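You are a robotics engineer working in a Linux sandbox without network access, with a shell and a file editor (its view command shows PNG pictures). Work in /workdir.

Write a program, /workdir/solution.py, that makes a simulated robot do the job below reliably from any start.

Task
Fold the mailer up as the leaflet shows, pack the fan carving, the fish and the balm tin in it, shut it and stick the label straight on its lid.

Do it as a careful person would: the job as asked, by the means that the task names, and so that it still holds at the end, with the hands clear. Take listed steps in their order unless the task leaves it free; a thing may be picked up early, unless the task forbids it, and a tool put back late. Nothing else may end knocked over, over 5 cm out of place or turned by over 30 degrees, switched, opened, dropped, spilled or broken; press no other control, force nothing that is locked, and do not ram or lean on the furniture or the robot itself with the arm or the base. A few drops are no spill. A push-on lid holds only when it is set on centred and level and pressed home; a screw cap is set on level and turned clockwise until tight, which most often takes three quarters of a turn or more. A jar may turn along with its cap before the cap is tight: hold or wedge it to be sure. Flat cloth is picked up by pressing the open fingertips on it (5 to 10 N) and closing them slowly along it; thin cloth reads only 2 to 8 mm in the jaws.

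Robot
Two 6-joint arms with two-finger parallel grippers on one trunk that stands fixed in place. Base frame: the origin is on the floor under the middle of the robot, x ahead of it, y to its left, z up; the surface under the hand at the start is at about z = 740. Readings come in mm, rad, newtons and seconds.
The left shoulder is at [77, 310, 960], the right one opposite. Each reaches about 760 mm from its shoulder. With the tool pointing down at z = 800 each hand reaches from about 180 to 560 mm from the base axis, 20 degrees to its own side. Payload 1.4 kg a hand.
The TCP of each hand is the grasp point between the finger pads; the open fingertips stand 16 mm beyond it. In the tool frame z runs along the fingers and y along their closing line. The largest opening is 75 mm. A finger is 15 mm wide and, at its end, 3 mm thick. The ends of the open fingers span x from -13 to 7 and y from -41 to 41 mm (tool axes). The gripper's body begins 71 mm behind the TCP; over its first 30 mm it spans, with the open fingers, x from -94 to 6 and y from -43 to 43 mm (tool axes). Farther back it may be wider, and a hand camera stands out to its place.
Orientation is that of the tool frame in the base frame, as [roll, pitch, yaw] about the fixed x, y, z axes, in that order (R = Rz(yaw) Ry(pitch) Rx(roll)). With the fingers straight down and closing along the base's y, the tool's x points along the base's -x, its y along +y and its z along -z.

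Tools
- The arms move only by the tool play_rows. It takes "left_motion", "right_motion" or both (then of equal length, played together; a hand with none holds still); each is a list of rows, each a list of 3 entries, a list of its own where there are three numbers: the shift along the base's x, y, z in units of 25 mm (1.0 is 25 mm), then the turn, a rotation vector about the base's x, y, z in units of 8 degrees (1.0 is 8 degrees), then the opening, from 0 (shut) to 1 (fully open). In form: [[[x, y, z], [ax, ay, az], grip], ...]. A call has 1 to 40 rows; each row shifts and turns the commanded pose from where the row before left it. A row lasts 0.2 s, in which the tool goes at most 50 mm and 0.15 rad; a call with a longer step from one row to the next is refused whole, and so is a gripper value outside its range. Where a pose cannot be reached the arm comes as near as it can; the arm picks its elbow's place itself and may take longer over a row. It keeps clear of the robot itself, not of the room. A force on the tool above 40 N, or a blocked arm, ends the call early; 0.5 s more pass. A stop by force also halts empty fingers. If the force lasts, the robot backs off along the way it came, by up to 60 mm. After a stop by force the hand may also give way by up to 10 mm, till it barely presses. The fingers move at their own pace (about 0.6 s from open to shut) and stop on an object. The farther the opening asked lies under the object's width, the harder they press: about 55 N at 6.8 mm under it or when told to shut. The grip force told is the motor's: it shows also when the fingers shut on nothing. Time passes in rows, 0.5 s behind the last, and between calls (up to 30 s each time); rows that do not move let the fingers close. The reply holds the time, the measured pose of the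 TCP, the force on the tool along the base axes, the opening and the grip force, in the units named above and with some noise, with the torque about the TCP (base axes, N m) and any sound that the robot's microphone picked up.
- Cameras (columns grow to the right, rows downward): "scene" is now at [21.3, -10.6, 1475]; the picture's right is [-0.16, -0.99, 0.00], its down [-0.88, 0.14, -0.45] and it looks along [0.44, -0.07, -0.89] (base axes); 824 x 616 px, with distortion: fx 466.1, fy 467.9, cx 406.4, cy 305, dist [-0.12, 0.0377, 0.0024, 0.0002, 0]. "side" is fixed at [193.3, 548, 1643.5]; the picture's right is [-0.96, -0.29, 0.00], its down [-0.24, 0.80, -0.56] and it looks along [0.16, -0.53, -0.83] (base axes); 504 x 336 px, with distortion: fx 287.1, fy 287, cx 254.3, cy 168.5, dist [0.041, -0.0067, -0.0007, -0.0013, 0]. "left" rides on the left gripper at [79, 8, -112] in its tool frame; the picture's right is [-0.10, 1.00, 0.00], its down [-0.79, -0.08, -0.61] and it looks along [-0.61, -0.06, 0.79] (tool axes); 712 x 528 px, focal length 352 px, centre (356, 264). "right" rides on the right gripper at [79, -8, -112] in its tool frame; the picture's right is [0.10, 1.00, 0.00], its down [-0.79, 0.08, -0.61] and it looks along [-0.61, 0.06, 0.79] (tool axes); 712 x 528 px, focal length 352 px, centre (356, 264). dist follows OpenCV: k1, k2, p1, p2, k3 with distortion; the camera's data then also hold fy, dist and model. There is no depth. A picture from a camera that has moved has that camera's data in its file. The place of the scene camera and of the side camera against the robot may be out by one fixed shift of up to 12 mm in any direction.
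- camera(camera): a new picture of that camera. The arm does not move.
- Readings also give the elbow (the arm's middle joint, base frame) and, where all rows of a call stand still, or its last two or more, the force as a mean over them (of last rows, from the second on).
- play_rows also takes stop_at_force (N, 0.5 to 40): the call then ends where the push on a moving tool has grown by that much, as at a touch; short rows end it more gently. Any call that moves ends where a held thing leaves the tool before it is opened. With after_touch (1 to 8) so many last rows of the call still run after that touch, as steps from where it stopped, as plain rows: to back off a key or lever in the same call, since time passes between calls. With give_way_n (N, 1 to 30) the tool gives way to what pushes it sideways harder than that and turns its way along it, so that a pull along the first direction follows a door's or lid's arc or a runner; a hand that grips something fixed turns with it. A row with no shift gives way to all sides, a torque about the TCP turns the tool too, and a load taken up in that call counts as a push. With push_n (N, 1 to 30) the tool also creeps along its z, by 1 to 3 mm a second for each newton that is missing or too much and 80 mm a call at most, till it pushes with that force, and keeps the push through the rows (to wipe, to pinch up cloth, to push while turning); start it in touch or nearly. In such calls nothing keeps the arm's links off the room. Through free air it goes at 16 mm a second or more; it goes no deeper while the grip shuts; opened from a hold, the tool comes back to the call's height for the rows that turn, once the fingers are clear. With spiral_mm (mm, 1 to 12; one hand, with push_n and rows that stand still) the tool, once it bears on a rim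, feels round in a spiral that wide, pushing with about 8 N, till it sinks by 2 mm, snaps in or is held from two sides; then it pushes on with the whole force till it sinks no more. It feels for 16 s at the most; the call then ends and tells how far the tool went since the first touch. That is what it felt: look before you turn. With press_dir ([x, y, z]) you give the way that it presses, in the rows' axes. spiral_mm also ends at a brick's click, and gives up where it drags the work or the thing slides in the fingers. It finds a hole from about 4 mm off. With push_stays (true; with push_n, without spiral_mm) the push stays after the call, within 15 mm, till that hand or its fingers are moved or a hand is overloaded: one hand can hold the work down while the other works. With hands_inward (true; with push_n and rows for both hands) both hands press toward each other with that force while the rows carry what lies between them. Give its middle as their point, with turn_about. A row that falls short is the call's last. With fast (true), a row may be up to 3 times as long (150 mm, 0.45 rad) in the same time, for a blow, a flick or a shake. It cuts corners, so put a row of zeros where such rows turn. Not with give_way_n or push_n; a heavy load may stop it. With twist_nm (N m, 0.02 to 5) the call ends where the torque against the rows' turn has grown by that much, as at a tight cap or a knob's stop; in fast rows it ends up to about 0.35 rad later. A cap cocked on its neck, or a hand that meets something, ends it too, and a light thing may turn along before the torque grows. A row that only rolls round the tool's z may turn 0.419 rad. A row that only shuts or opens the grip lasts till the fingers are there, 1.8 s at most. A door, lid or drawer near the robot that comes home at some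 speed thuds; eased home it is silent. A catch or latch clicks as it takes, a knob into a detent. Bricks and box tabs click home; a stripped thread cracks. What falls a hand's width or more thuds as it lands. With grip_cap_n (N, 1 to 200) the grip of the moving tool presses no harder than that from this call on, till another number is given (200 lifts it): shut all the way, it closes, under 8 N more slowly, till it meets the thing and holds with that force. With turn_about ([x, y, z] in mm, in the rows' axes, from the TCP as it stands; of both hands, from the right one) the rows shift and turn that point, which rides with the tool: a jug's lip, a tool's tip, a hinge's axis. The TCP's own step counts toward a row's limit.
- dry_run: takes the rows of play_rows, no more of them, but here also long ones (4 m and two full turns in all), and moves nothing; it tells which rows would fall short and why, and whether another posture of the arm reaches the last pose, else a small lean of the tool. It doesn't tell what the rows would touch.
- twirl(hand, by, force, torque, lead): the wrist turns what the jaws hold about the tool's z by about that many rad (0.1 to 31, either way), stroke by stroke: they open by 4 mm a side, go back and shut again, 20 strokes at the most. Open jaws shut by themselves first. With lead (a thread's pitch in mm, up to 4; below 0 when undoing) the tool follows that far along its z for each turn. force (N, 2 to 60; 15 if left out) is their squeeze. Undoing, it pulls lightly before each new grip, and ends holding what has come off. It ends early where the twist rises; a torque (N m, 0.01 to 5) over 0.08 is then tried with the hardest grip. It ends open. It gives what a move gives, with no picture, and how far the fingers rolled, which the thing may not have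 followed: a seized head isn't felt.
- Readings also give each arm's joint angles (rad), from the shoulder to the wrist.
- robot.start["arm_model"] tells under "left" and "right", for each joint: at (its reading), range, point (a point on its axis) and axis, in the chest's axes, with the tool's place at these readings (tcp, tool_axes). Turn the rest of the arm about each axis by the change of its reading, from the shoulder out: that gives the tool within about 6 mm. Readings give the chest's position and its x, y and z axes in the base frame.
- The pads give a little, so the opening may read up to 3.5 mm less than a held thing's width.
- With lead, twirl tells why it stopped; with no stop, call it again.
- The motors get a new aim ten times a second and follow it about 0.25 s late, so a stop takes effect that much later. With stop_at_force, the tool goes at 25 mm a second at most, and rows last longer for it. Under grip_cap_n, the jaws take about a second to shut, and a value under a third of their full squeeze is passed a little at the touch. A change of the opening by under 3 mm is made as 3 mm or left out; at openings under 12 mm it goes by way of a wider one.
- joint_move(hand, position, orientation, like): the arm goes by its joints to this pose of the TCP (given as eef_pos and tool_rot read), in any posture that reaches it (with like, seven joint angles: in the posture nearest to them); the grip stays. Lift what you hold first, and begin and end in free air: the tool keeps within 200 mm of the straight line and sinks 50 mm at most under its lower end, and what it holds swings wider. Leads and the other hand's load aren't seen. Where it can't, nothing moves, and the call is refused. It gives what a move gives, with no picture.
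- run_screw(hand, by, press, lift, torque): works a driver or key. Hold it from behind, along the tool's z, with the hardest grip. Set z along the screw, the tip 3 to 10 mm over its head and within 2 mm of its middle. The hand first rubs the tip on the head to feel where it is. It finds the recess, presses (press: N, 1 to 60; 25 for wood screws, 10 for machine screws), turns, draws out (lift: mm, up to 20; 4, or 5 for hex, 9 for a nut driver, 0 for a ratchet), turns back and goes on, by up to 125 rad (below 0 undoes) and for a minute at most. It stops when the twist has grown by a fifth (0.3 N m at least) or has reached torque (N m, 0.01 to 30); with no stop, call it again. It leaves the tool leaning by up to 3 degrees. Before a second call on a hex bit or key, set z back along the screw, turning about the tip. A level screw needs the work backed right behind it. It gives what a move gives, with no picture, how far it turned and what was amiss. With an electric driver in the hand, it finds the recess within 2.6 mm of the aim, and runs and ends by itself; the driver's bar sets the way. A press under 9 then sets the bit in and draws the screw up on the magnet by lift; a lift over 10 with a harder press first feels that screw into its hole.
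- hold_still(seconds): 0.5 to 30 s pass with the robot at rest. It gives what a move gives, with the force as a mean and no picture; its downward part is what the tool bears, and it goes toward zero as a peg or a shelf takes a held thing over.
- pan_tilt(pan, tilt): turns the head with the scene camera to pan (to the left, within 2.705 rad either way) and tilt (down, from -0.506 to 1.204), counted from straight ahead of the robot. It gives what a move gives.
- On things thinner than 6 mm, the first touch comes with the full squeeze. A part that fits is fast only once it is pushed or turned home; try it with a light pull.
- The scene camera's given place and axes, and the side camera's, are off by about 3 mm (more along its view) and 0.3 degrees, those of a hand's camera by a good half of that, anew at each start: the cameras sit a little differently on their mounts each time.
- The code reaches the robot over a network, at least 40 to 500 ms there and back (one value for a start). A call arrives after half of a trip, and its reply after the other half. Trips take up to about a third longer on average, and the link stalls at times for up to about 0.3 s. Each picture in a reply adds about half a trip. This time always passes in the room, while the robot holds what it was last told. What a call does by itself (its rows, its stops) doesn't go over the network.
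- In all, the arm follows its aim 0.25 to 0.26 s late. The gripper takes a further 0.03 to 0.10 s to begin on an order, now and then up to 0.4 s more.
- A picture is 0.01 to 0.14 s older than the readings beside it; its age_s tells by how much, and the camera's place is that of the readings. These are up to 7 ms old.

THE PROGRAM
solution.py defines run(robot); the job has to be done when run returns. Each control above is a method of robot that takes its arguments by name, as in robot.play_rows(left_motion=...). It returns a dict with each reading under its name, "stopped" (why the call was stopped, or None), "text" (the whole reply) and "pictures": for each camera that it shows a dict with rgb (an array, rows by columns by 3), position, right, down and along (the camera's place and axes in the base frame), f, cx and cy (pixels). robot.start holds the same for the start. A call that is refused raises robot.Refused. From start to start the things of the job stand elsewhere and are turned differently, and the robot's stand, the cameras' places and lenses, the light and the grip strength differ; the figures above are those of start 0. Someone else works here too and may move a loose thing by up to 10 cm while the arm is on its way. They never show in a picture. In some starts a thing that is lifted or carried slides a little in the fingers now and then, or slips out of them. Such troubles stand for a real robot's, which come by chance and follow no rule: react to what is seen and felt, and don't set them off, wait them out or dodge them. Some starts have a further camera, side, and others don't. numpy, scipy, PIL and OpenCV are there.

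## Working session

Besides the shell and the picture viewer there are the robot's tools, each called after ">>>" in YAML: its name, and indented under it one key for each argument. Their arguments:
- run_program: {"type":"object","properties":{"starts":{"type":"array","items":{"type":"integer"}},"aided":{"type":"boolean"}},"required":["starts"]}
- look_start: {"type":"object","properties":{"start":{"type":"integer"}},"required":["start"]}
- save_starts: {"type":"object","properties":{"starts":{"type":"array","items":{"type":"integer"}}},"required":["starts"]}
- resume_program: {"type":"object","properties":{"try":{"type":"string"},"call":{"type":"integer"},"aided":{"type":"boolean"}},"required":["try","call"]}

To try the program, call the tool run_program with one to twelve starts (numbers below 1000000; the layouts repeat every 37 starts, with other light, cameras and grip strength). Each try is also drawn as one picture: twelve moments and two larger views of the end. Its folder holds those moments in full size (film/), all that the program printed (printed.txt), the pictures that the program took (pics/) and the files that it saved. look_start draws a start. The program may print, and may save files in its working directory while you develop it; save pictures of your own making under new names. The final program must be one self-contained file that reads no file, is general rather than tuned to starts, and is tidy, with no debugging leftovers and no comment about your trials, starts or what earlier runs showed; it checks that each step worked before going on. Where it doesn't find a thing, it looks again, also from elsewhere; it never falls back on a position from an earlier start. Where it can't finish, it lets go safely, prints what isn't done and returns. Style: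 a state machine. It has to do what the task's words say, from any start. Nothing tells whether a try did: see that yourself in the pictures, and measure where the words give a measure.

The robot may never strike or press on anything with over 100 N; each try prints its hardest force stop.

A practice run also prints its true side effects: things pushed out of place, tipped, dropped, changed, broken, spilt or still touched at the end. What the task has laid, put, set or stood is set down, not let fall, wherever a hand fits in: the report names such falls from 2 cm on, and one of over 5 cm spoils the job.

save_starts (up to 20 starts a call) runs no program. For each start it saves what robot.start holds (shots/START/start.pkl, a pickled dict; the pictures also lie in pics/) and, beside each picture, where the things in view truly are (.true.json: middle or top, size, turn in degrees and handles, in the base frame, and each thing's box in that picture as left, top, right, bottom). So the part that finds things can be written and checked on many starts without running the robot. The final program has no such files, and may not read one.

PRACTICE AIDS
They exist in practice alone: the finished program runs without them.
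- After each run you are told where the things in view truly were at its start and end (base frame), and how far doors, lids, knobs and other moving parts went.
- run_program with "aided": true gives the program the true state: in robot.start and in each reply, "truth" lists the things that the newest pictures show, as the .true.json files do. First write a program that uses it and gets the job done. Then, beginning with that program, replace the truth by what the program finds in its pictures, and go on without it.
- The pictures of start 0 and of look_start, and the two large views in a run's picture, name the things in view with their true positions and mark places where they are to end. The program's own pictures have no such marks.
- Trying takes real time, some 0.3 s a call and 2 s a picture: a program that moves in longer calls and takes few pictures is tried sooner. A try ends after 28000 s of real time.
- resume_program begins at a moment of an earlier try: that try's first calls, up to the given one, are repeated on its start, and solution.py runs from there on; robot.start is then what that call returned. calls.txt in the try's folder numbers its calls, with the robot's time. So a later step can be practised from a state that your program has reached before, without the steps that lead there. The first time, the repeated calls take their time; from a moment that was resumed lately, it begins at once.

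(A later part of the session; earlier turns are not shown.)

```bash
cd /workdir && cat src/f_moves.py src/g_lid.py
```

```text
# ---------------------------------------------------------------- moves by touch

NO_PUSH = (0, 0, 0)


def press_down(hand, force, against=(0, 0), height=CARD):
    """Set the fingertips on what lies under them and leave them pressing."""
    hand.sweep([dict(z=height + 9), dict(z=height - 1, speed=4), dict(push=(0, 0, 3 - force)),
                dict(push=(*against, 3 - force))])


def touch_down(hand, height=0.0, reach=9):
    """Lower the working point till it stays behind its command; give the height at which it rests."""
    hand.sweep([dict(z=height + 14), dict(z=height + 7, speed=4)])
    lag = hand.miss()[2]
    for depth in np.arange(1, reach, 1.3):
        hand.go(z=height - lag - depth, speed=3)
        if hand.miss()[2] > lag + 1.2:
            return hand.where()[2]
    raise Failed('nothing was felt under the fingers')


def pinch(hand, what, thinnest=1.0, thickest=4.5, **change):
    hand.go(gap=0, **change)
    if not thinnest < hand.gap < thickest:
        hand.go(settle=3)
    if not thinnest < hand.gap < thickest:
        raise Failed(f'the {what} is not between the fingers')


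def let_go(hand):
    """Set down what a hand carries, open its fingers and draw them out of whatever they are at."""
    hand.take_stance()
    while hand.laden and hand.gap > 10 and hand.miss()[2] < 4:
        hand.go(z=hand.stance['z'] - 6, gap=0)
    hand.laden = False
    hand.sweep([dict(gap=min(hand.gap + 16, WIDEST))], settle=3, grip_cap_n=200)
    ways = [dict(z=max(hand.stance['z'] + 70, 150)), dict(w=min(hand.stance['w'] + 140, 450))]
    for way in ways[::-1] if abs(hand.axes[1, 2]) > 0.85 else ways:
        with suppress(Failed):
            hand.go(speed=12, **way)


# ---------------------------------------------------------------- moves for the flat blank

HALF_DEPTH, WALL = 61.5, 73.0
EAR_HINGE, EAR = 95.0, 57.5
SIDE_HINGE, SIDE_EDGE, ROLL_HINGE, TAB = 98.2, 250.0, 175.0, 3.0


def drag(hands, box, goal):
    """Slide the flat blank to a goal under the fingertips of both hands."""
    for hand in hands:
        hand.fly(box, u=0, w=135, z=45, gap=30)
        touch_down(hand, CARD)
        hand.go(push=(0, 0, -10))
        spot = hand.mirror * [0, 135, 0]
        way = (goal.world(spot) - box.world(spot)) @ goal.axes * hand.mirror
        hand.stance['push'] = way * 7 / max(np.linalg.norm(way), 8) - [0, 0, 10]
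    hands[0].carry(goal, both=True)
    for _ in range(2):
        for hand in hands:
            hand.stance['push'] = hand.stance['push'] - np.clip(hand.miss() * [0.7, 0.7, 0], -6, 6)
        hands[0].carry(goal, both=True)
    for hand in hands:
        u, w, _ = hand.where()
        hand.go(u=u, w=w, push=(0, 0, -6))
    for hand in hands:
        hand.sweep([dict(push=NO_PUSH), dict(z=10), dict(z=60)])


def on_arc(key, hinge, angle, radius, height=CARD / 2, force=0.0, lead=0.0, **rest):
    """The stance on a flap that is folded up by an angle, pushing toward its hinge and leading round it."""
    away, up = np.sign(hinge) * np.array([key == 'u', key == 'w', 0]), np.array([0, 0, 1])
    push = -(force * cos(angle) + lead * sin(angle)) * away + (lead * cos(angle) - force * sin(angle)) * up
    return {key: hinge + np.sign(hinge) * radius * cos(angle), 'z': height + radius * sin(angle), 'push': push, **rest}


def feel_edge(hand, edge):
    """Slide a fingertip along the table till it stops at a flap's edge; give that edge and the table's height."""
    hand.go(w=edge + 7, z=20, push=NO_PUSH)
    table = touch_down(hand)
    hand.go(w=edge, z=hand.stance['z'] - 0.8, push=(0, -14, 0), speed=1)
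    while hand.where()[2] < table + 0.8 and hand.stance['z'] < table + 4:
        hand.go(z=hand.stance['z'] + 0.9, settle=1)
    return np.clip(hand.where()[1], edge - 5, edge + 4), table


def lift_by_edge(hand, hinge, edge, angle, force=16):
    """Raise a flat flap by the friction of a fingertip against its edge, and let it spring back."""
    edge, table = feel_edge(hand, edge)
    hand.sweep([dict(w=edge, push=(0, -force, 0)), dict(z=table + 7, speed=1)]
               + [on_arc('w', hinge, a, edge - hinge, table + 1.5, force + 2, speed=3 + a / 6)
                  for a in np.r_[8, np.linspace(13, angle, 9)]])
    hand.go(speed=8, **on_arc('w', hinge, angle - 6, edge - hinge + 12, table))
    return table


def start_side(hand, box, force):
    """Bend a side's inner wall up so far that a finger gets under it."""
    hand.fly(box, u=-30, w=SIDE_EDGE, z=70, roll=4, gap=70, finger=OUTER)
    hand.go(u=next((u for u in range(-44, 0, 8) if hand.reaches(u=u - 4, z=-12)), 0), z=45)
    lift_by_edge(hand, ROLL_HINGE, SIDE_EDGE + TAB * (hand.stance['u'] < -10), 85, force)
    hand.go(u=-20, w=205, z=105)


def crease_ear(hand, box, u, angle):
    """Fold an ear, from the angle that it has, so far over its flat wall that it springs back to upright."""
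    hand.fly(box, u=u, w=160, z=80, roll=4, pitch=-14 * (u < 0), gap=60, finger=OUTER)
    table = lift_by_edge(hand, EAR_HINGE, EAR_HINGE + EAR, 68) if angle < 20 else 1
    hand.sweep([dict(w=160, z=50, roll=15, gap=30), dict(w=158, z=table + 4, roll=22)]
               + [dict(w=w, z=z, speed=8) for w, z in ((140, table + 6), (128, 16), (112, 28), (95, 38))])
    hand.sweep([on_arc('w', EAR_HINGE, a, 41, roll=25, gap=20) for a in (115, 140, 158, 172)], speed=10,
               settle=20 if hand.name == 'left' else 8)
    hand.sweep([on_arc('w', EAR_HINGE, a, 44) for a in (130, 100, 75)] + [dict(z=90, w=130, roll=10)], speed=16)


# ---------------------------------------------------------------- moves for the walls

def on_back_ear(wall, pitch, up=37, out=30, floor=0):
    """The stance on a back ear, so far up its wall and out from it; wall and floor slope by these angles."""
    height = 2 * HALF_DEPTH * sin(floor) + up * sin(wall) + out * cos(wall)
    return dict(u=HALF_DEPTH * (2 * cos(floor) - 1) + up * cos(wall) - out * sin(wall),
                z=height + CARD / 2 - FINGERTIP_HALF_WIDTH * abs(sin(pitch)), pitch=pitch)


def grip_back_ear(hand, box, wall, pitch):
    hand.fly(box, w=EAR_HINGE + 3, gap=40, **on_back_ear(wall, pitch, up=60, out=90))
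    hand.sweep([dict(speed=16, **on_back_ear(wall, pitch)), dict(w=EAR_HINGE)])
    pinch(hand, 'back ear')


def turn_back_wall(hand, start, end):
    """Take the back wall, by its gripped ear, from one pair of wall and floor slopes to another."""
    lean = hand.stance['pitch'] - start[0]
    hand.sweep([on_back_ear(wall, wall + lean, floor=floor) for wall, floor in np.linspace(start, end, 12)], settle=1)


def leave_back_ear(hand):
    hand.go(gap=35)
    hand.sweep([on_back_ear(40, 0, up=70, out=75), dict(u=0, w=170, z=150, pitch=10)])


def tip_box(hand):
    """Tip the box by its back ear over its front wall, which the other hand holds down, and so crease that wall."""
    press_down(hand.other, 12)
    turn_back_wall(hand, (41, 1), (88, 68))
    turn_back_wall(hand, (88, 68), (58, 30))
    hand.other.sweep([dict(push=NO_PUSH), dict(z=55)])
    turn_back_wall(hand, (58, 30), (41, 1))


def raise_front_wall(hand, rest):
    """Take the front wall's raised edge on a pad, push the wall upright and pinch it."""
    depth = min(WALL * sin(rest) - 13, 25)

    def by_edge(angle):
        return on_arc('u', -HALF_DEPTH, angle, WALL, CARD / 2 - depth + np.interp(angle, (28, 60), (0, 4)),
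                      3 * cos(angle), (angle - rest) / 15, gap=np.interp(angle, (40, 85), (74, 20)))

    hand.sweep([dict(u=-138, gap=74, finger=INNER, speed=25), dict(z=22, speed=14)]
               + [by_edge(angle) for angle in np.linspace(rest, 90, 9)], speed=8)
    hand.sweep([dict(u=-HALF_DEPTH + 2, finger=MIDDLE, gap=12), dict(z=40, roll=-1, pitch=28, push=NO_PUSH)], speed=8)
    pinch(hand, 'front wall')


def pin_front_ear(hand, heading, slack):
    """Lower the fingers that hold the back ear over the front ear. Tells whether that went in between them."""
    hand.sweep([dict(heading=heading, w=EAR_HINGE + 30 * sin(heading), **on_back_ear(70, 32))]
               + [on_back_ear(wall, wall - 42) for wall in (80, 90)] + [dict(push=(-3, 0, -10))], speed=12, settle=1)
    lag, force = hand.miss(), hand.force[2]
    for pitch in 52, 55, 57, 59, 61, 63:
        hand.go(settle=1, **on_back_ear(90, pitch))
        if hand.miss()[2] - lag[2] + (hand.force[2] - force) / 4 > 3:
            break
    return pitch > 56 and hand.miss()[0] - lag[0] < slack


def on_inner_wall(outer, bend, radius=45, off=3, **rest):
    """The stance on a side's inner wall when the outer wall slopes and the inner is bent by these angles."""
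    slopes = np.array([outer, outer + bend / 2, outer + bend, outer + bend - 90])
    lengths = np.array([WALL, 6.9, radius, off])
    return dict(w=SIDE_HINGE + lengths @ cos(slopes), z=CARD / 2 + lengths @ sin(slopes), **rest)


def lift_side(hand, box, outer, bend):
    """Pinch a side's bent inner wall and draw the outer wall up by it, so that it stays half raised."""
    edge = on_inner_wall(outer, bend, 75, 0)['w']
    hand.fly(box, u=-15, w=edge + 32, z=115, roll=35, pitch=12, gap=70, finger=OUTER)
    hand.sweep([dict(w=max(edge + beyond, 206), z=z) for beyond, z in ((32, 75), (16, 31), (0, 17), (-17, 14))]
               + [on_inner_wall(outer, 55 - outer, off=1)], speed=14)
    hand.go(gap=0, settle=1)
    if hand.gap > 1:
        hand.sweep([on_inner_wall(outer, 90 - roll - outer, off=0, finger=MIDDLE, roll=roll, pitch=12 + outer / 5)
                    for outer, roll in np.linspace((10, 29), (80, -12), 8)], speed=16, settle=3)
    hand.go(gap=40, finger=MIDDLE)
    hand.sweep([dict(w=hand.stance['w'] + 20, z=170), dict(w=235, z=150, roll=30)])


def astride_side(outer, bend):
    """The stance with the inner fingertip on a side's inner wall and the outer one behind its outer wall."""
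    stance = on_inner_wall(outer, bend, np.interp(bend, (30, 62, 100), (22, 40, 50)), finger=INNER)
    beside = np.interp(bend, (62, 100, 125, 155), (3, 10, 10, 3))
    out = SIDE_HINGE + 58 * cos(outer) + beside * sin(outer) - stance['w']
    down = stance['z'] - 58 * sin(outer) + beside * cos(outer)
    roll = np.clip(np.degrees(np.arctan2(down, out)), 3, 50)
    pitch = np.interp(outer, (50, 88), (15, np.interp(bend, (62, 100), (32, 42))))
    gap = np.clip(min(out / cos(roll), (stance['z'] - 16) / sin(roll)), 30, 74)
    return dict(stance, u=np.interp(pitch, (15, 32), (-5, 5)), roll=roll, pitch=pitch, gap=gap)


def roll_side(hand, box, outer, bend):
    """Lead a half raised side over the ears and take it between the fingers."""
    first, slope, over = astride_side(outer, bend), np.clip(outer + bend - 90, 25, 90), (88, np.clip(bend, 62, 85))
    before = dict(first, w=first['w'] + 65 * cos(slope), z=first['z'] + 65 * sin(slope))
    hand.fly(box, **dict(before, z=155))
    hand.sweep([dict(before, speed=20)] + [astride_side(*pair) for pair in np.linspace((outer, bend), over, 7)],
               speed=12)
    hand.sweep([astride_side(*pair) for pair in np.linspace(over, (89, 155), 9)], speed=10)


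def lock_side(hand):
    """Squeeze a straddled side shut, then press its tabs home with the palm. Tells whether they clicked."""
    hand.clicks = 0
    hand.sweep([dict(finger=MIDDLE, w=101 - gap / 2, gap=gap, roll=0, z=25) for gap in (28, 22)])
    for _ in range(4):
        hand.go(w=EAR_HINGE, gap=0, settle=3)
        if hand.gap < 9.8:
            break
        hand.go(gap=hand.gap + 4)
    if 6.5 < hand.gap < 15:
        hand.sweep([dict(gap=0)], settle=2, grip_cap_n=2)
        hand.sweep([dict(z=18, push=(0, 0, -force)) for force in (0, 5, 10, 15, 20)], settle=4)
        for force in np.arange(23.5, 48, 3.5):
            if hand.clicks or hand.force[2] > 35:
                break
            hand.go(push=(0, 0, -force), settle=2)
        hand.go(push=(0, 0, -12))
    hand.sweep([dict(gap=24 if hand.clicks else 60)], settle=3, grip_cap_n=200)
    hand.sweep([dict(z=40, push=NO_PUSH), dict(z=110, pitch=30)], speed=16)
    return hand.clicks > 0


def hold_side(hand, box):
    """Take a locked side between the fingers."""
    hand.fly(box, u=-25, w=EAR_HINGE, z=115, pitch=18, gap=34)
    hand.go(z=42, speed=16)
    pinch(hand, 'side of the box', 7, 11)


def leave_side(hand):
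    hand.go(gap=26, push=NO_PUSH)
    hand.sweep([dict(z=105, u=-35, pitch=18), dict(z=125, u=-50, w=190)])


# ---------------------------------------------------------------- moves for the lid

LID, WING_HINGE = 119.8, 87.3
RIM = WALL + CARD / 2


def hold_lid(hand, box):
    """Pinch the upright lid across the hinge of a flat wing."""
    hand.fly(box, u=20, w=210, z=165, heading=90, pitch=70, gap=50)
    hand.sweep([dict(u=HALF_DEPTH + 2, w=175), dict(w=70, z=150)], speed=20)
    pinch(hand, 'lid')


def fold_wing(hand, box):
    """Sweep a wing round with one finger till it lies on the upright lid, and squeeze the two."""
    def on_wing(angle):
        u = HALF_DEPTH - 37 * sin(angle) + np.interp(angle, (0, 90), (8, 1.5)) * cos(angle)
        behind = HALF_DEPTH + np.interp(angle, (0, 90, 140), (14, 12, 3))
        return dict(u=u, w=WING_HINGE + 37 * cos(angle) + 1.5 * sin(angle), gap=behind - u)

    hand.fly(box, u=0, w=210, z=150, heading=90, pitch=72, finger=INNER, gap=6)
    hand.sweep([dict(u=HALF_DEPTH + 25, w=175, z=130), dict(w=WING_HINGE + 37)])
    hand.sweep([on_wing(angle) for angle in (0, 25, 50, 70, 90, 110, 130, 150, 165)], speed=8)
    pinch(hand, 'folded wing', 4, 11, u=HALF_DEPTH - 0.5, finger=MIDDLE, settle=3)


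def leave_wing(hand):
    hand.sweep([dict(u=HALF_DEPTH - 18, gap=50, push=NO_PUSH), dict(u=HALF_DEPTH - 28, w=85, gap=74), dict(w=130),
                dict(w=190, z=170)], speed=14)


def on_lid(lid, radius):
    """The place (u, z) on the lid's outer face, so far from its hinge, when it is shut by an angle."""
    return np.array([HALF_DEPTH - radius * sin(lid) + CARD / 2 * cos(lid),
                     RIM + radius * cos(lid) + CARD / 2 * sin(lid)])


def on_tuck(lid, tuck, radius):
    """The place (u, z) on the tuck flap's outer face, so far from its hinge."""
    return on_lid(lid, LID) - on_lid(lid, 0) + on_lid(lid + tuck, radius)


def at(place, **rest):
    return dict(u=place[0], z=place[1], **rest)


def start_tuck(hand, box):
    """Pinch the upright tuck flap and bend it forward, so that it stays leaning."""
    hand.fly(box, u=40, w=170, z=280, heading=90, pitch=50, gap=50)
    hand.sweep([dict(u=HALF_DEPTH + 2, w=110, z=280), dict(w=15, z=RIM + LID + 38, pitch=42)], speed=20)
    pinch(hand, 'tuck flap')
    hand.sweep([at(on_tuck(0, angle, 40), roll=-angle, push=(0, 0, -4)) for angle in range(0, 71, 10)], settle=3)
    hand.sweep([at(on_tuck(0, angle, 40), roll=-angle, push=NO_PUSH) for angle in (60, 50, 38)])
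    hand.go(gap=30)
    hand.go(speed=14, **at(on_tuck(0, 32, 88)))


def behind_tuck(lid, tuck, radius=50):
    """The stance with the inner fingertip on the tuck flap and the outer one clear of the lid."""
    u, z = on_tuck(lid, tuck, radius)
    return dict(u=u, z=z, finger=INNER, roll=-lid * tuck / 220,
                gap=np.clip(HALF_DEPTH - (z - RIM) * sin(lid) / cos(lid) + 22 - u, 12, 74))


def fold_tuck(hand, box, lid, tuck):
    """Come down behind the leaning tuck flap and sweep it round to an angle."""
    hand.fly(box, u=30, w=170, z=280, heading=90, pitch=45, gap=12, finger=INNER)
    hand.sweep([dict(behind_tuck(lid, 5, 88), w=20, pitch=42), dict(behind_tuck(lid, 15), w=5, speed=14)])
    for angles in np.array_split(np.linspace(25, tuck, 11), 3):
        hand.sweep([dict(behind_tuck(lid, angle), push=(0, 0, -3)) for angle in angles], speed=10)
        if np.linalg.norm(hand.miss()[::2]) > 12:
            raise Failed('the tuck flap does not fold')


def leave_tuck(hand):
    hand.sweep([dict(behind_tuck(0, angle, 52), push=NO_PUSH) for angle in (110, 90, 65)]
               + [dict(z=260, w=60, gap=30), dict(w=190, z=240, pitch=60)], speed=14)


def astride_lid(lid):
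    """The stance with the outer fingertip on the lid and the inner one holding the tuck flap in."""
    front = on_tuck(lid, 114, 48)
    du, dz = on_lid(lid, LID - np.interp(lid, (0, 35), (20, 40))) - front
    return at(front, finger=INNER, gap=np.hypot(du, dz), roll=-np.degrees(np.arctan2(dz, du)),
              push=(0, 0, np.interp(lid, (15, 42), (-8, -4))))


def lower_lid(hand, lid):
    """Bring the lid down with its tuck flap held in, till the flap is behind the front wall."""
    for angles in np.array_split(np.linspace(lid, 58, 6), 3):
        hand.sweep([astride_lid(angle) for angle in angles], speed=8)
    for angle, gap, roll in (62, 54, -15), (70, 66, 0):
        hand.go(speed=8, **at(on_lid(angle, LID - 40), finger=OUTER, gap=gap, roll=roll))


def press_lid(hand):
    hand.sweep([at(on_lid(angle, LID - 40), gap=70, roll=5, push=(0, 0, -4)) for angle in (80, 90)], speed=6, settle=1)
    hand.sweep([dict(push=(0, 0, -force)) for force in (8, 12, 16, 20)], settle=4)
    hand.sweep([dict(push=NO_PUSH), dict(z=130, speed=10), dict(w=150)])
```

```bash
cd /workdir && cat src/g_pack.py; cat dev/debug.py mk.py sm.sh l.sh
```

```text
# ---------------------------------------------------------------- moves for the goods

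# Each thing's width, where along its length it is held, and the stance in which it is laid in the box.
GOODS = {'fan carving': (54, 0, dict(u=3, w=-41, heading=0, pitch=31, roll=7)),
         'fish': (34, -11, dict(u=0, w=11, heading=0, pitch=31, roll=0)),
         'balm tin': (49, 0, dict(u=1, w=55, heading=90, pitch=8, roll=-6))}


def hover(hand, name, spot):
    width, _, place = GOODS[name]
    hand.fly(spot, **dict(place, u=0, w=25, z=80, heading=90, gap=min(width + 26, 74)))


def pick(hand, name, spot, hold):
    """Take a thing that lies at a frame across its width, and lift it a little."""
    width, _, place = GOODS[name]
    hand.refer(spot)
    hand.go(u=0, w=hold, z=BOARD + 32, heading=90)
    ground = touch_down(hand, BOARD + 3, 20) - hand.gap / 2 * abs(sin(place['roll']))
    hand.sweep([dict(z=ground + 2.5), dict(gap=0)], settle=4, grip_cap_n=25)
    hand.laden = True
    hand.go(z=ground + 32, speed=10)
    if abs(hand.gap - width) > 7:
        raise Failed(f'the {name} is not between the fingers')


def lay(hand, name, box, hold):
    """Carry the held thing over the wall, set it on the floor of the box and let go."""
    width, _, place = GOODS[name]
    hand.refer(box)
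    hand.sweep([dict(place, u=-6 - hold, w=230), dict(w=170, z=RIM + 24), dict(w=place['w'])])
    hand.go(u=place['u'] - hold)
    hand.go(z=CARD + 24, speed=16)
    touch_down(hand, CARD + 6, 14)
    if hand.gap < width - 12:
        raise Failed(f'the {name} has slipped from the fingers')
    hand.laden = False
    hand.sweep([dict(gap=hand.gap + 9)], settle=2, grip_cap_n=200)
    hand.sweep([dict(z=30, speed=8), dict(z=RIM + 25), dict(u=-8), dict(w=250)])


# ---------------------------------------------------------------- moves for the label

LID_TOP = RIM + CARD / 2
LABEL_PLACE = 0, -20, 0


def take_label(hand, label):
    """Pinch the label's free end and peel it off its feeder."""
    hand.refer(label)
    hand.sweep([dict(u=-54, w=0, z=80, heading=90, roll=-62, speed=14), dict(u=-34, z=76)], speed=6)
    hand.sweep([dict(u=-33, z=79, gap=8), dict(u=-32, z=82, gap=0)], settle=2)
    hand.sweep([dict(u=-32, z=90), dict(u=-28, z=110), dict(u=-24, z=135), dict(z=170, speed=12)], speed=5)


def lay_label(hand, spot):
    """Bring the label's far end down on the lid, then its held end."""
    hand.refer(spot)
    hand.sweep([dict(u=-15, w=0, z=127, heading=90, speed=12), dict(u=-24, z=110), dict(u=-29, z=95),
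                dict(u=-31, z=84)], speed=6)


def free_label(hand):
    """Open the fingers and draw the lower one out from under the label."""
    hand.go(finger=INNER, gap=14, settle=3)
    hand.sweep([dict(u=-46, z=84, roll=-55), dict(u=-64, z=86), dict(u=-70, z=130, speed=16)], speed=3)
    hand.go(u=-30, w=120, z=160)


def reach_label(hand, spot):
    hand.fly(spot, u=20, w=80, z=150, heading=90, pitch=30, gap=8)
    hand.go(w=0, z=100)
    press_down(hand, 14, height=LID_TOP)


def rub_label(hand):
    """Press the label on at its ends, its corners and its middle."""
    for w, gap in (0, 66), (-18, 70), (18, 70), (0, 24):
        hand.sweep([dict(push=NO_PUSH), dict(z=96), dict(u=0, w=w, gap=gap)])
        press_down(hand, 12, height=LID_TOP)
    hand.sweep([dict(push=NO_PUSH), dict(z=96), dict(w=100, z=150)])

# ======== development harness
import pickle, os, time, traceback, glob
np.set_printoptions(precision=1, suppress=True, linewidth=220)
_out=open('out.txt','w')
import builtins
def note(*a): builtins.print(*[round(x,1) if isinstance(x,(float,np.floating)) else x for x in a],file=_out,flush=True)
SHORT={'front wall':'F','back wall':'B','lid':'L','outer wall':'o','wall top':'t','inner wall':'i','front ear':'fe','back ear':'be','lid wing':'w','tuck flap':'T'}
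def short(n):
    n=n[7:]
    for s in('left ','right '):
        if n.startswith(s): return s[0].upper()+SHORT.get(n[len(s):],n[len(s):])
    return SHORT.get(n,n)
class Spy:
    def __init__(s,r,n=0): s._r=r; s.n=n; s.start=r.start; s.Refused=r.Refused; s.T={}; s.now={}; s.clock=0; s.see(r.start); s.log=[]
    def see(s,rep):
        s.now={**({} if 'left_eef_pos' in rep else s.now),**{t['name']:t for t in rep.get('truth') or []}}; s.T.update(s.now); s.clock=rep.get('clock',s.clock)
    def __getattr__(s,k):
        f=getattr(s._r,k)
        def g(**kw):
            s.n+=1; rep=f(**kw); s.text=rep['text']
            if k!='dry_run': s.see(rep)
            if rep.get('stopped'): note('  STOP',s.n,rep['stopped'])
            snd={x:rep[x] for x in rep if 'sound' in x or 'heard' in x}
            if snd: note('  SOUND',s.n,snd)
            elif any(w in rep['text'] for w in ('click','thud','crack')): note('  TEXT',s.n,[l for l in rep['text'].split('\n') if any(w in l for w in ('click','thud','crack'))])
            if k=='camera':
                c=kw['camera'];p=rep['pictures'][c];cv2.imwrite(f'c{s.n:03d}_{c}.png',p['rgb'][:,:,::-1]);rep=dict(rep,cam=dict({x:v for x,v in p.items() if x!='rgb'},name=c))
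            if k!='dry_run': s.log.append((s.n,k,{x:v for x,v in rep.items() if x!='pictures'}))
            return rep
        return g
HIDE=[]
def angles(T): return ' '.join(f"{short(n)}={t['now']:.0f}" for n,t in sorted(T.items()) if 'now' in t and abs(t['now'])>0.5 and short(n) not in HIDE)
def hide_sides(): HIDE.extend(a+b for a in 'LR' for b in ('o','t','i','fe','be'))
def show(hand,tag=''):
    m=SPY.T.get('mailer',{})
    note(SPY.n,tag,hand.name[0],'t%.0f'%SPY.clock,'at',hand.where(),'miss',hand.miss(),'F',hand.force,'p%.0f'%np.degrees(np.arctan2(*(hand.chain.true_tcp(hand.joints)[1][[0,2],2]*[1,-1]))),'gap',hand.gap,'|',m.get('centre'),m.get('yaw'),m.get('tilt'),angles(SPY.now))
def snap(c='scene'):
    SPY.camera(camera=c); note(SPY.n,'pic',c,angles(SPY.now))
PIV={'mailer':(0,0),'mailer right outer wall':(0,-98.3),'mailer left outer wall':(0,98.3),'mailer back wall':(61.5,0),'mailer front wall':(-61.5,0)}
def raw_true():
    T=SPY.now if any(n in SPY.now for n in PIV) else {'mailer':SPY.T['mailer']}
    A=np.array([complex(*v) for n,v in PIV.items() if n in T]);B=np.array([complex(*T[n].get('pivot',T[n]['centre'])[:2]) for n in PIV if n in T])
    r=((B-B.mean())*np.conj(A-A.mean())).sum()+sum(3000*(np.exp(1j*np.radians(T[n]['yaw']+90)) if n=='mailer' else complex(*T[n]['axis'][:2])/(-1j*complex(*v)/abs(complex(*v)))) for n,v in PIV.items() if n in T);r/=abs(r);c=B.mean()-r*A.mean()
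    return Frame(c.real,c.imag,np.degrees(np.angle(r)))
def true_box(job):
    t=raw_true();a,b=[Frame(*f) for f in job.dbg]
    return Frame(*b.world(a.local(t.origin))[:2],t.yaw-a.yaw+b.yaw)
def save(job,tag):
    for o in (job,*job.hands): o.robot=None
    d=dict(job.__dict__);H=[{k:v for k,v in dict(h.__dict__,chain=h.chain.__dict__).items() if k!='other'} for h in job.hands]
    for k in('left','right','hands'):d.pop(k)
    enc=lambda d:{k:(('Frame',v.x,v.y,v.yaw) if isinstance(v,Frame) else v) for k,v in d.items()}
    pickle.dump((enc(d),[enc(h) for h in H]),open(f'state_{SPY.n}.pkl','wb'));note('== saved',SPY.n,tag,'t%.0f'%SPY.clock)
    for o in (job,*job.hands): o.robot=SPY
def load(job,blob):
    d,H=pickle.loads(blob)
    dec=lambda d:{k:(Frame(*v[1:]) if isinstance(v,tuple) and v and isinstance(v[0],str) and v[0]=='Frame' else v) for k,v in d.items()}
    job.__dict__.update(dec(d))
    for h,x in zip(job.hands,H): h.chain.__dict__.update(x.pop('chain'));h.__dict__.update(dec(x))
    for o in (job,*job.hands): o.robot=SPY
from scipy.spatial import cKDTree
def _hexa(a,b,n):
    (x0,x1,y0,y1,z0),(X0,X1,Y0,Y1,z1)=a,b
    g=np.stack(np.meshgrid(*[np.linspace(0,1,k) for k in n],indexing='ij'),-1).reshape(-1,3);g=g[((g==0)|(g==1)).any(1)];i,j,k=g.T
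    return np.c_[(x0+(x1-x0)*i)*(1-k)+(X0+(X1-X0)*i)*k,(y0+(y1-y0)*j)*(1-k)+(Y0+(Y1-Y0)*j)*k,z0+(z1-z0)*k]
_FING=_hexa((-9.5,5.5,0,3,16),(-90,5.5,0,22,-58),(12,2,16));_FING=np.r_[_FING,_hexa((-90,5.5,0,22,-58),(-90,5.5,0,22,-71),(10,3,2))]
_BODY=np.r_[_hexa((-94,6,-43,43,-71),(-94,6,-43,43,-88),(10,9,2)),[(-44+33*cos(a),33*sin(a),z) for a in range(0,360,30) for z in range(-90,-170,-15)]]
_BALL=unit(np.random.default_rng(0).normal(size=(60,3)))
def cloud(h,joints,gap):
    tcp,ax=h.chain.true_tcp(joints);f=_FING+[0,gap/2,0]
    cam=np.r_[_BALL[:30]*16+[79,8*h.side,-112],np.linspace([0,0,-112],[79,8*h.side,-112],8)]
    P,S=h.chain.links(joints+h.chain.offsets)[:2];P=P+h.chain.shift
    parts=dict(finger=np.r_[f,f*[1,-1,1]]@ax.T+tcp,body=_BODY@ax.T+tcp,cam=cam@ax.T+tcp,block=np.r_[_BALL*36+P[4]+S[4]*58,_BALL*30+P[4]*.6+P[3]*.4+S[4]*40],wrist=np.r_[_BALL*40+P[4],_BALL*42+P[3],_BALL*35+P[3]*.75+P[2]*.25])
    return np.concatenate(list(parts.values())),np.repeat(list(parts),[len(v) for v in parts.values()])
WORLD={}
def box_dist(P,fr,lo,hi):
    q=fr.local(P);d=np.maximum(lo-q,q-hi);return np.where(d.max(1)>0,np.linalg.norm(np.maximum(d,0),axis=1),d.max(1))
LONG={'front wall':'front','back wall':'back','outer wall':'outer','wall top':'top','inner wall':'inner','lid wing':'wing','tuck flap':'tuck','lid flap':'tuck'}
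def true_angles(T=None):
    A={}
    for n,t in (T or SPY.T).items():
        if 'now' in t:
            n=n[7:]
            for a,b in LONG.items(): n=n.replace(a,b)
            A[n]=t['now']
    return A
def _fill(o):
    o=np.array(o,np.float32);g=np.stack(np.meshgrid(*[np.linspace(a,b,int((b-a)/5)+2) for a,b in zip(o.min(0),o.max(0))]),-1).reshape(-1,2)
    g=np.r_[g[[cv2.pointPolygonTest(o,tuple(map(float,p)),True)>-0.1 for p in g]],o];return np.c_[g,g[:,0]*0]
_PAN={n:_fill(p[3]) for n,p in PANELS.items() if n!='floor'}
def card_cloud():
    ps=fold(true_box(JOB),true_angles());return np.concatenate([p@ps[n][0].T+ps[n][1] for n,p in _PAN.items()]),np.repeat(list(_PAN),[len(p) for p in _PAN.values()])
_play=Hand.play
def play(h,steps,other=(),**o):
    Q,qn=cloud(h.other,h.other.joints,h.other.gap);tree=cKDTree(Q);best={}
    if WORLD and 'mailer' in SPY.now: C,cn=card_cloud();ct=cKDTree(C)
    else: ct=None
    for k,(j,g,_) in enumerate(steps):
        P,pn=cloud(h,j,g);d,i=tree.query(P,distance_upper_bound=40);m=d.argmin()
        c={'hand':(d[m],k,pn[m],qn[min(i[m],len(qn)-1)])}
        for n,b in WORLD.items(): d=box_dist(P,*b);c[n]=(d.min(),k,pn[d.argmin()])
        d=np.where(pn!='finger',P[:,2]-TABLE,99);c['table']=(d.min(),k,pn[d.argmin()])
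        if ct: far=np.linalg.norm(P-P[np.r_[0,len(_FING)]].mean(0),axis=1)>np.hypot(62,g/2);d,i=ct.query(P[far],distance_upper_bound=20);m=d.argmin();c['card']=(d[m]+7,k,pn[far][m],cn[min(i[m],len(cn)-1)])
        for n,v in c.items(): best[n]=min(best.get(n,v),v)
    for n,v in best.items():
        if v[0]<(7.9 if n=="card" else 12) and not(other and n=='hand'): note('  NEAR',SPY.n+2,h.name,n,'%.0f'%v[0],'step %d/%d'%(v[1],len(steps)),*v[2:])
    _play(h,steps,other,**o)
Hand.play=play
def set_world(job):
    a,b=[Frame(*f) for f in job.dbg];T=job.__dict__.setdefault('things',THINGS)
    fr=lambda n:Frame(*b.world(a.local(T[n]['centre']))[:2],T[n]['yaw']+90)
    if 'label' in T: WORLD['feeder']=fr('label'),np.array([-20,-59,0]),np.array([100,59,75]);WORLD['label']=fr('label'),np.array([-45,-30,72]),np.array([45,30,76])
    if 'fish' in T: WORLD['tray']=fr('fish'),np.array([-125,-65,0]),np.array([125,65,9])
import sys
def caller():
    f=sys._getframe(2)
    while f.f_code.co_name in('go','park','w','pinch'): f=f.f_back
    return f.f_code.co_name
def logged(name):
    f=getattr(Hand,name)
    def w(h,*a,**k):
        try: f(h,*a,**k)
        finally:
            if h.stance and caller() not in QUIET: show(h,caller()+('*' if name!='sweep' else ''))
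    setattr(Hand,name,w)
QUIET=('survey','find_blank')
for _n in('sweep','fly','carry'): logged(_n)
_can=Hand.can_play
def can(h,plans,lean=0):
    ok=_can(h,plans,lean)
    if not ok: note('  SHORT',SPY.n,h.name,'lean',lean,SPY.text[:230].replace('\n',' '))
    return ok
Hand.can_play=can
_refine=Edges.refine
def refine(e,a):
    r=_refine(e,a);SHARES.append(round(r*100));return r
Edges.refine=refine;SHARES=[]
def record(job,n,tag,old):
    b=true_box(job)
    SPY.log.append((n,'loc',dict(tag=tag,box=(b.x,b.y,b.yaw),old=(old.x,old.y,old.yaw),folds=dict(job.folds),now=true_angles(SPY.now),all=true_angles(),truth=dict(SPY.T),fresh=list(SPY.now),dbg=job.dbg,scene_pose=job.scene_pose,
        hands=[dict(joints=h.joints,gap=h.gap,tcp=h.tcp,axes=h.axes,chain=pickle.loads(pickle.dumps(h.chain.__dict__))) for h in job.hands])))
_locate=Bench.locate
def locate(job,*h):
    old=job.box;SHARES.clear();n=SPY.n+1
    try: return _locate(job,*h)
    finally:
        b=job.box;t=true_box(job) if SPY.T else b
        note(n,'LOC %.0f %.0f %.0f'%(b.x,b.y,b.yaw),'moved',old.local(b.origin)[:2],'err',np.r_[t.local(b.origin)[:2],b.yaw-t.yaw],SHARES,'BADLOC'*(not b.near(t,4,1.5)))
        if SPY.T: record(job,n,job.state,old)
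Bench.locate=locate
_fit=Bench.fit
def fit(job,sights,groups):
    _fit(job,sights,groups);A=true_angles();N=true_angles(SPY.now)
    note(SPY.n,'FIT',*['%s=%.0f/%.0f%s%s;'%(n,job.folds[n],A.get(n,-1),'?'*(n not in N),' BADFIT'*bool(n in N and abs(N[n]-job.folds[n])>6)) for g in groups for n in g])
Bench.fit=fit
_match=match_thing
def match_thing(view,name,near,ground,*a):
    s,f=_match(view,name,near,ground,*a);t=true_thing(JOB,name) if name in SPY.T else f
    note(SPY.n,'SEE',name,'%.2f'%s,'at %.0f %.0f %.0f'%(f.x,f.y,f.yaw),'err',np.r_[t.local(f.origin)[:2],(f.yaw-t.yaw+180)%360-180],'?'*(name not in SPY.now));return s,f
def print(*a):
    import builtins;builtins.print(*a);note('!!',*a)
def true_thing(job,n):
    a,b=[Frame(*f) for f in job.dbg];t=SPY.T[n];return Frame(*b.world(a.local(t['centre']))[:2],t['yaw']+90)
def thing(n):
    if n in SPY.T: t=SPY.T[n];b=true_box(JOB);f=true_thing(JOB,n);note('   THING',n,b.local(f.origin)[:2],'yaw',f.yaw-b.yaw,'tilt',t['tilt'],t['foot_top_z'],'?'*(n not in SPY.now))
STOP_AT=None;experiment=None
def run(robot):
    global SPY,JOB,START,THINGS
    START,RESUME_N,RESUME,THINGS=None,0,None,{}
    if RESUMES:
        st=robot.start if 'left_eef_pos' in robot.start else robot.hold_still(seconds=0.5)
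        START,RESUME_N,RESUME,THINGS=min(RESUMES,key=lambda r:abs(pickle.loads(r[2])[0].get('clock',0)-st['clock']))
        RESUME_N+=st is not robot.start
    SPY=Spy(robot,RESUME_N)
    if RESUMES: SPY.start=st;SPY.see(st)
    JOB=job=Job(SPY);job.state='find_blank'
    if RESUME: load(job,RESUME);SPY.T={**job.T,**SPY.T};set_world(job)
    else: job.things=dict(SPY.T)
    try:
        if experiment: experiment(job,*job.hands)
        while job.state and job.state!=STOP_AT:
            if job.setbacks>MAX_SETBACKS: note('!! too many');break
            nxt=job.advance(getattr(job,job.state))
            if job.state=='find_blank' and SPY.T: job.dbg=[(f.x,f.y,f.yaw) for f in (raw_true(),job.box)];set_world(job)
            for n in {'check_packing':GOODS,'press_label':['label']}.get(job.state,()): thing(n)
            job.state=nxt and nxt.__name__;job.clock=SPY.clock;job.T=SPY.T;save(job,'-> %s'%job.state)
    except Exception: note('!! '+'\n'.join(l[:150] for l in traceback.format_exc().split('\n') if '^^' not in l)[-700:]);snap()
    pickle.dump(SPY.log,open('log.pkl','wb'))
MAX_SETBACKS=2
#!/usr/bin/env python3
# mk.py experiment [run:start:call ...]
import sys,glob,json
s=''.join(open(f).read() for f in sorted(glob.glob('/workdir/src/*.py')))+open('/workdir/dev/debug.py').read()
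s+='RESUMES=[\n'
for a in sys.argv[2:]:
    r,st,c=map(int,a.split(':'));f=f'/workdir/runs/{r:03d}_start{st}/state_{c}.pkl'
    tj=json.load(open(glob.glob(f'/workdir/shots/{st%37}/pics/*scene.true.json')[0]));tj=tj if isinstance(tj,list) else tj['things']
    s+=f"({st},{c},{open(f,'rb').read()!r},{ {t['name']:t for t in tj if not t['name'].startswith('mailer')}!r}),\n"
s+=']\n'
for e in sys.argv[1].split('+'): s+=open(f'/workdir/dev/{e}.py').read()
compile(s,'s','exec');open('/workdir/solution.py','w').write(s)
#!/bin/bash
date; for d in runs/$1_*; do echo "== $d $(grep saved $d/out.txt | tail -1)"; grep -E "^!!|BAD|THING|STOP" $d/out.txt | grep -v "left the tool\|^!! Setback" | cut -c1-150; [ -n "$2" ] && (grep -E "FIT" $d/out.txt | sed 's/^[0-9]* FIT //;s/right /R/g;s/left /L/g;s/ront //g;s/ack e/e/g;s/nner//g;s/ear//g' | tr -d '\n'; echo); done
#!/bin/bash
# l.sh run start from to [width]
awk -v a=$3 -v b=$4 '{ if ($1 ~ /^[0-9]+$/) n=$1; if (n>=a && n<=b) print }' runs/$1_start$2/out.txt | sed -E 's/\.0([],])/\1/g; s/\[ +/[/g; s/ +/ /g; s/ \]/]/g; s/ at / /; s/ miss / m/; s/ F \[/ F[/; s/, /,/g; s/ gap / g/' | cut -c1-${5:-175}
```

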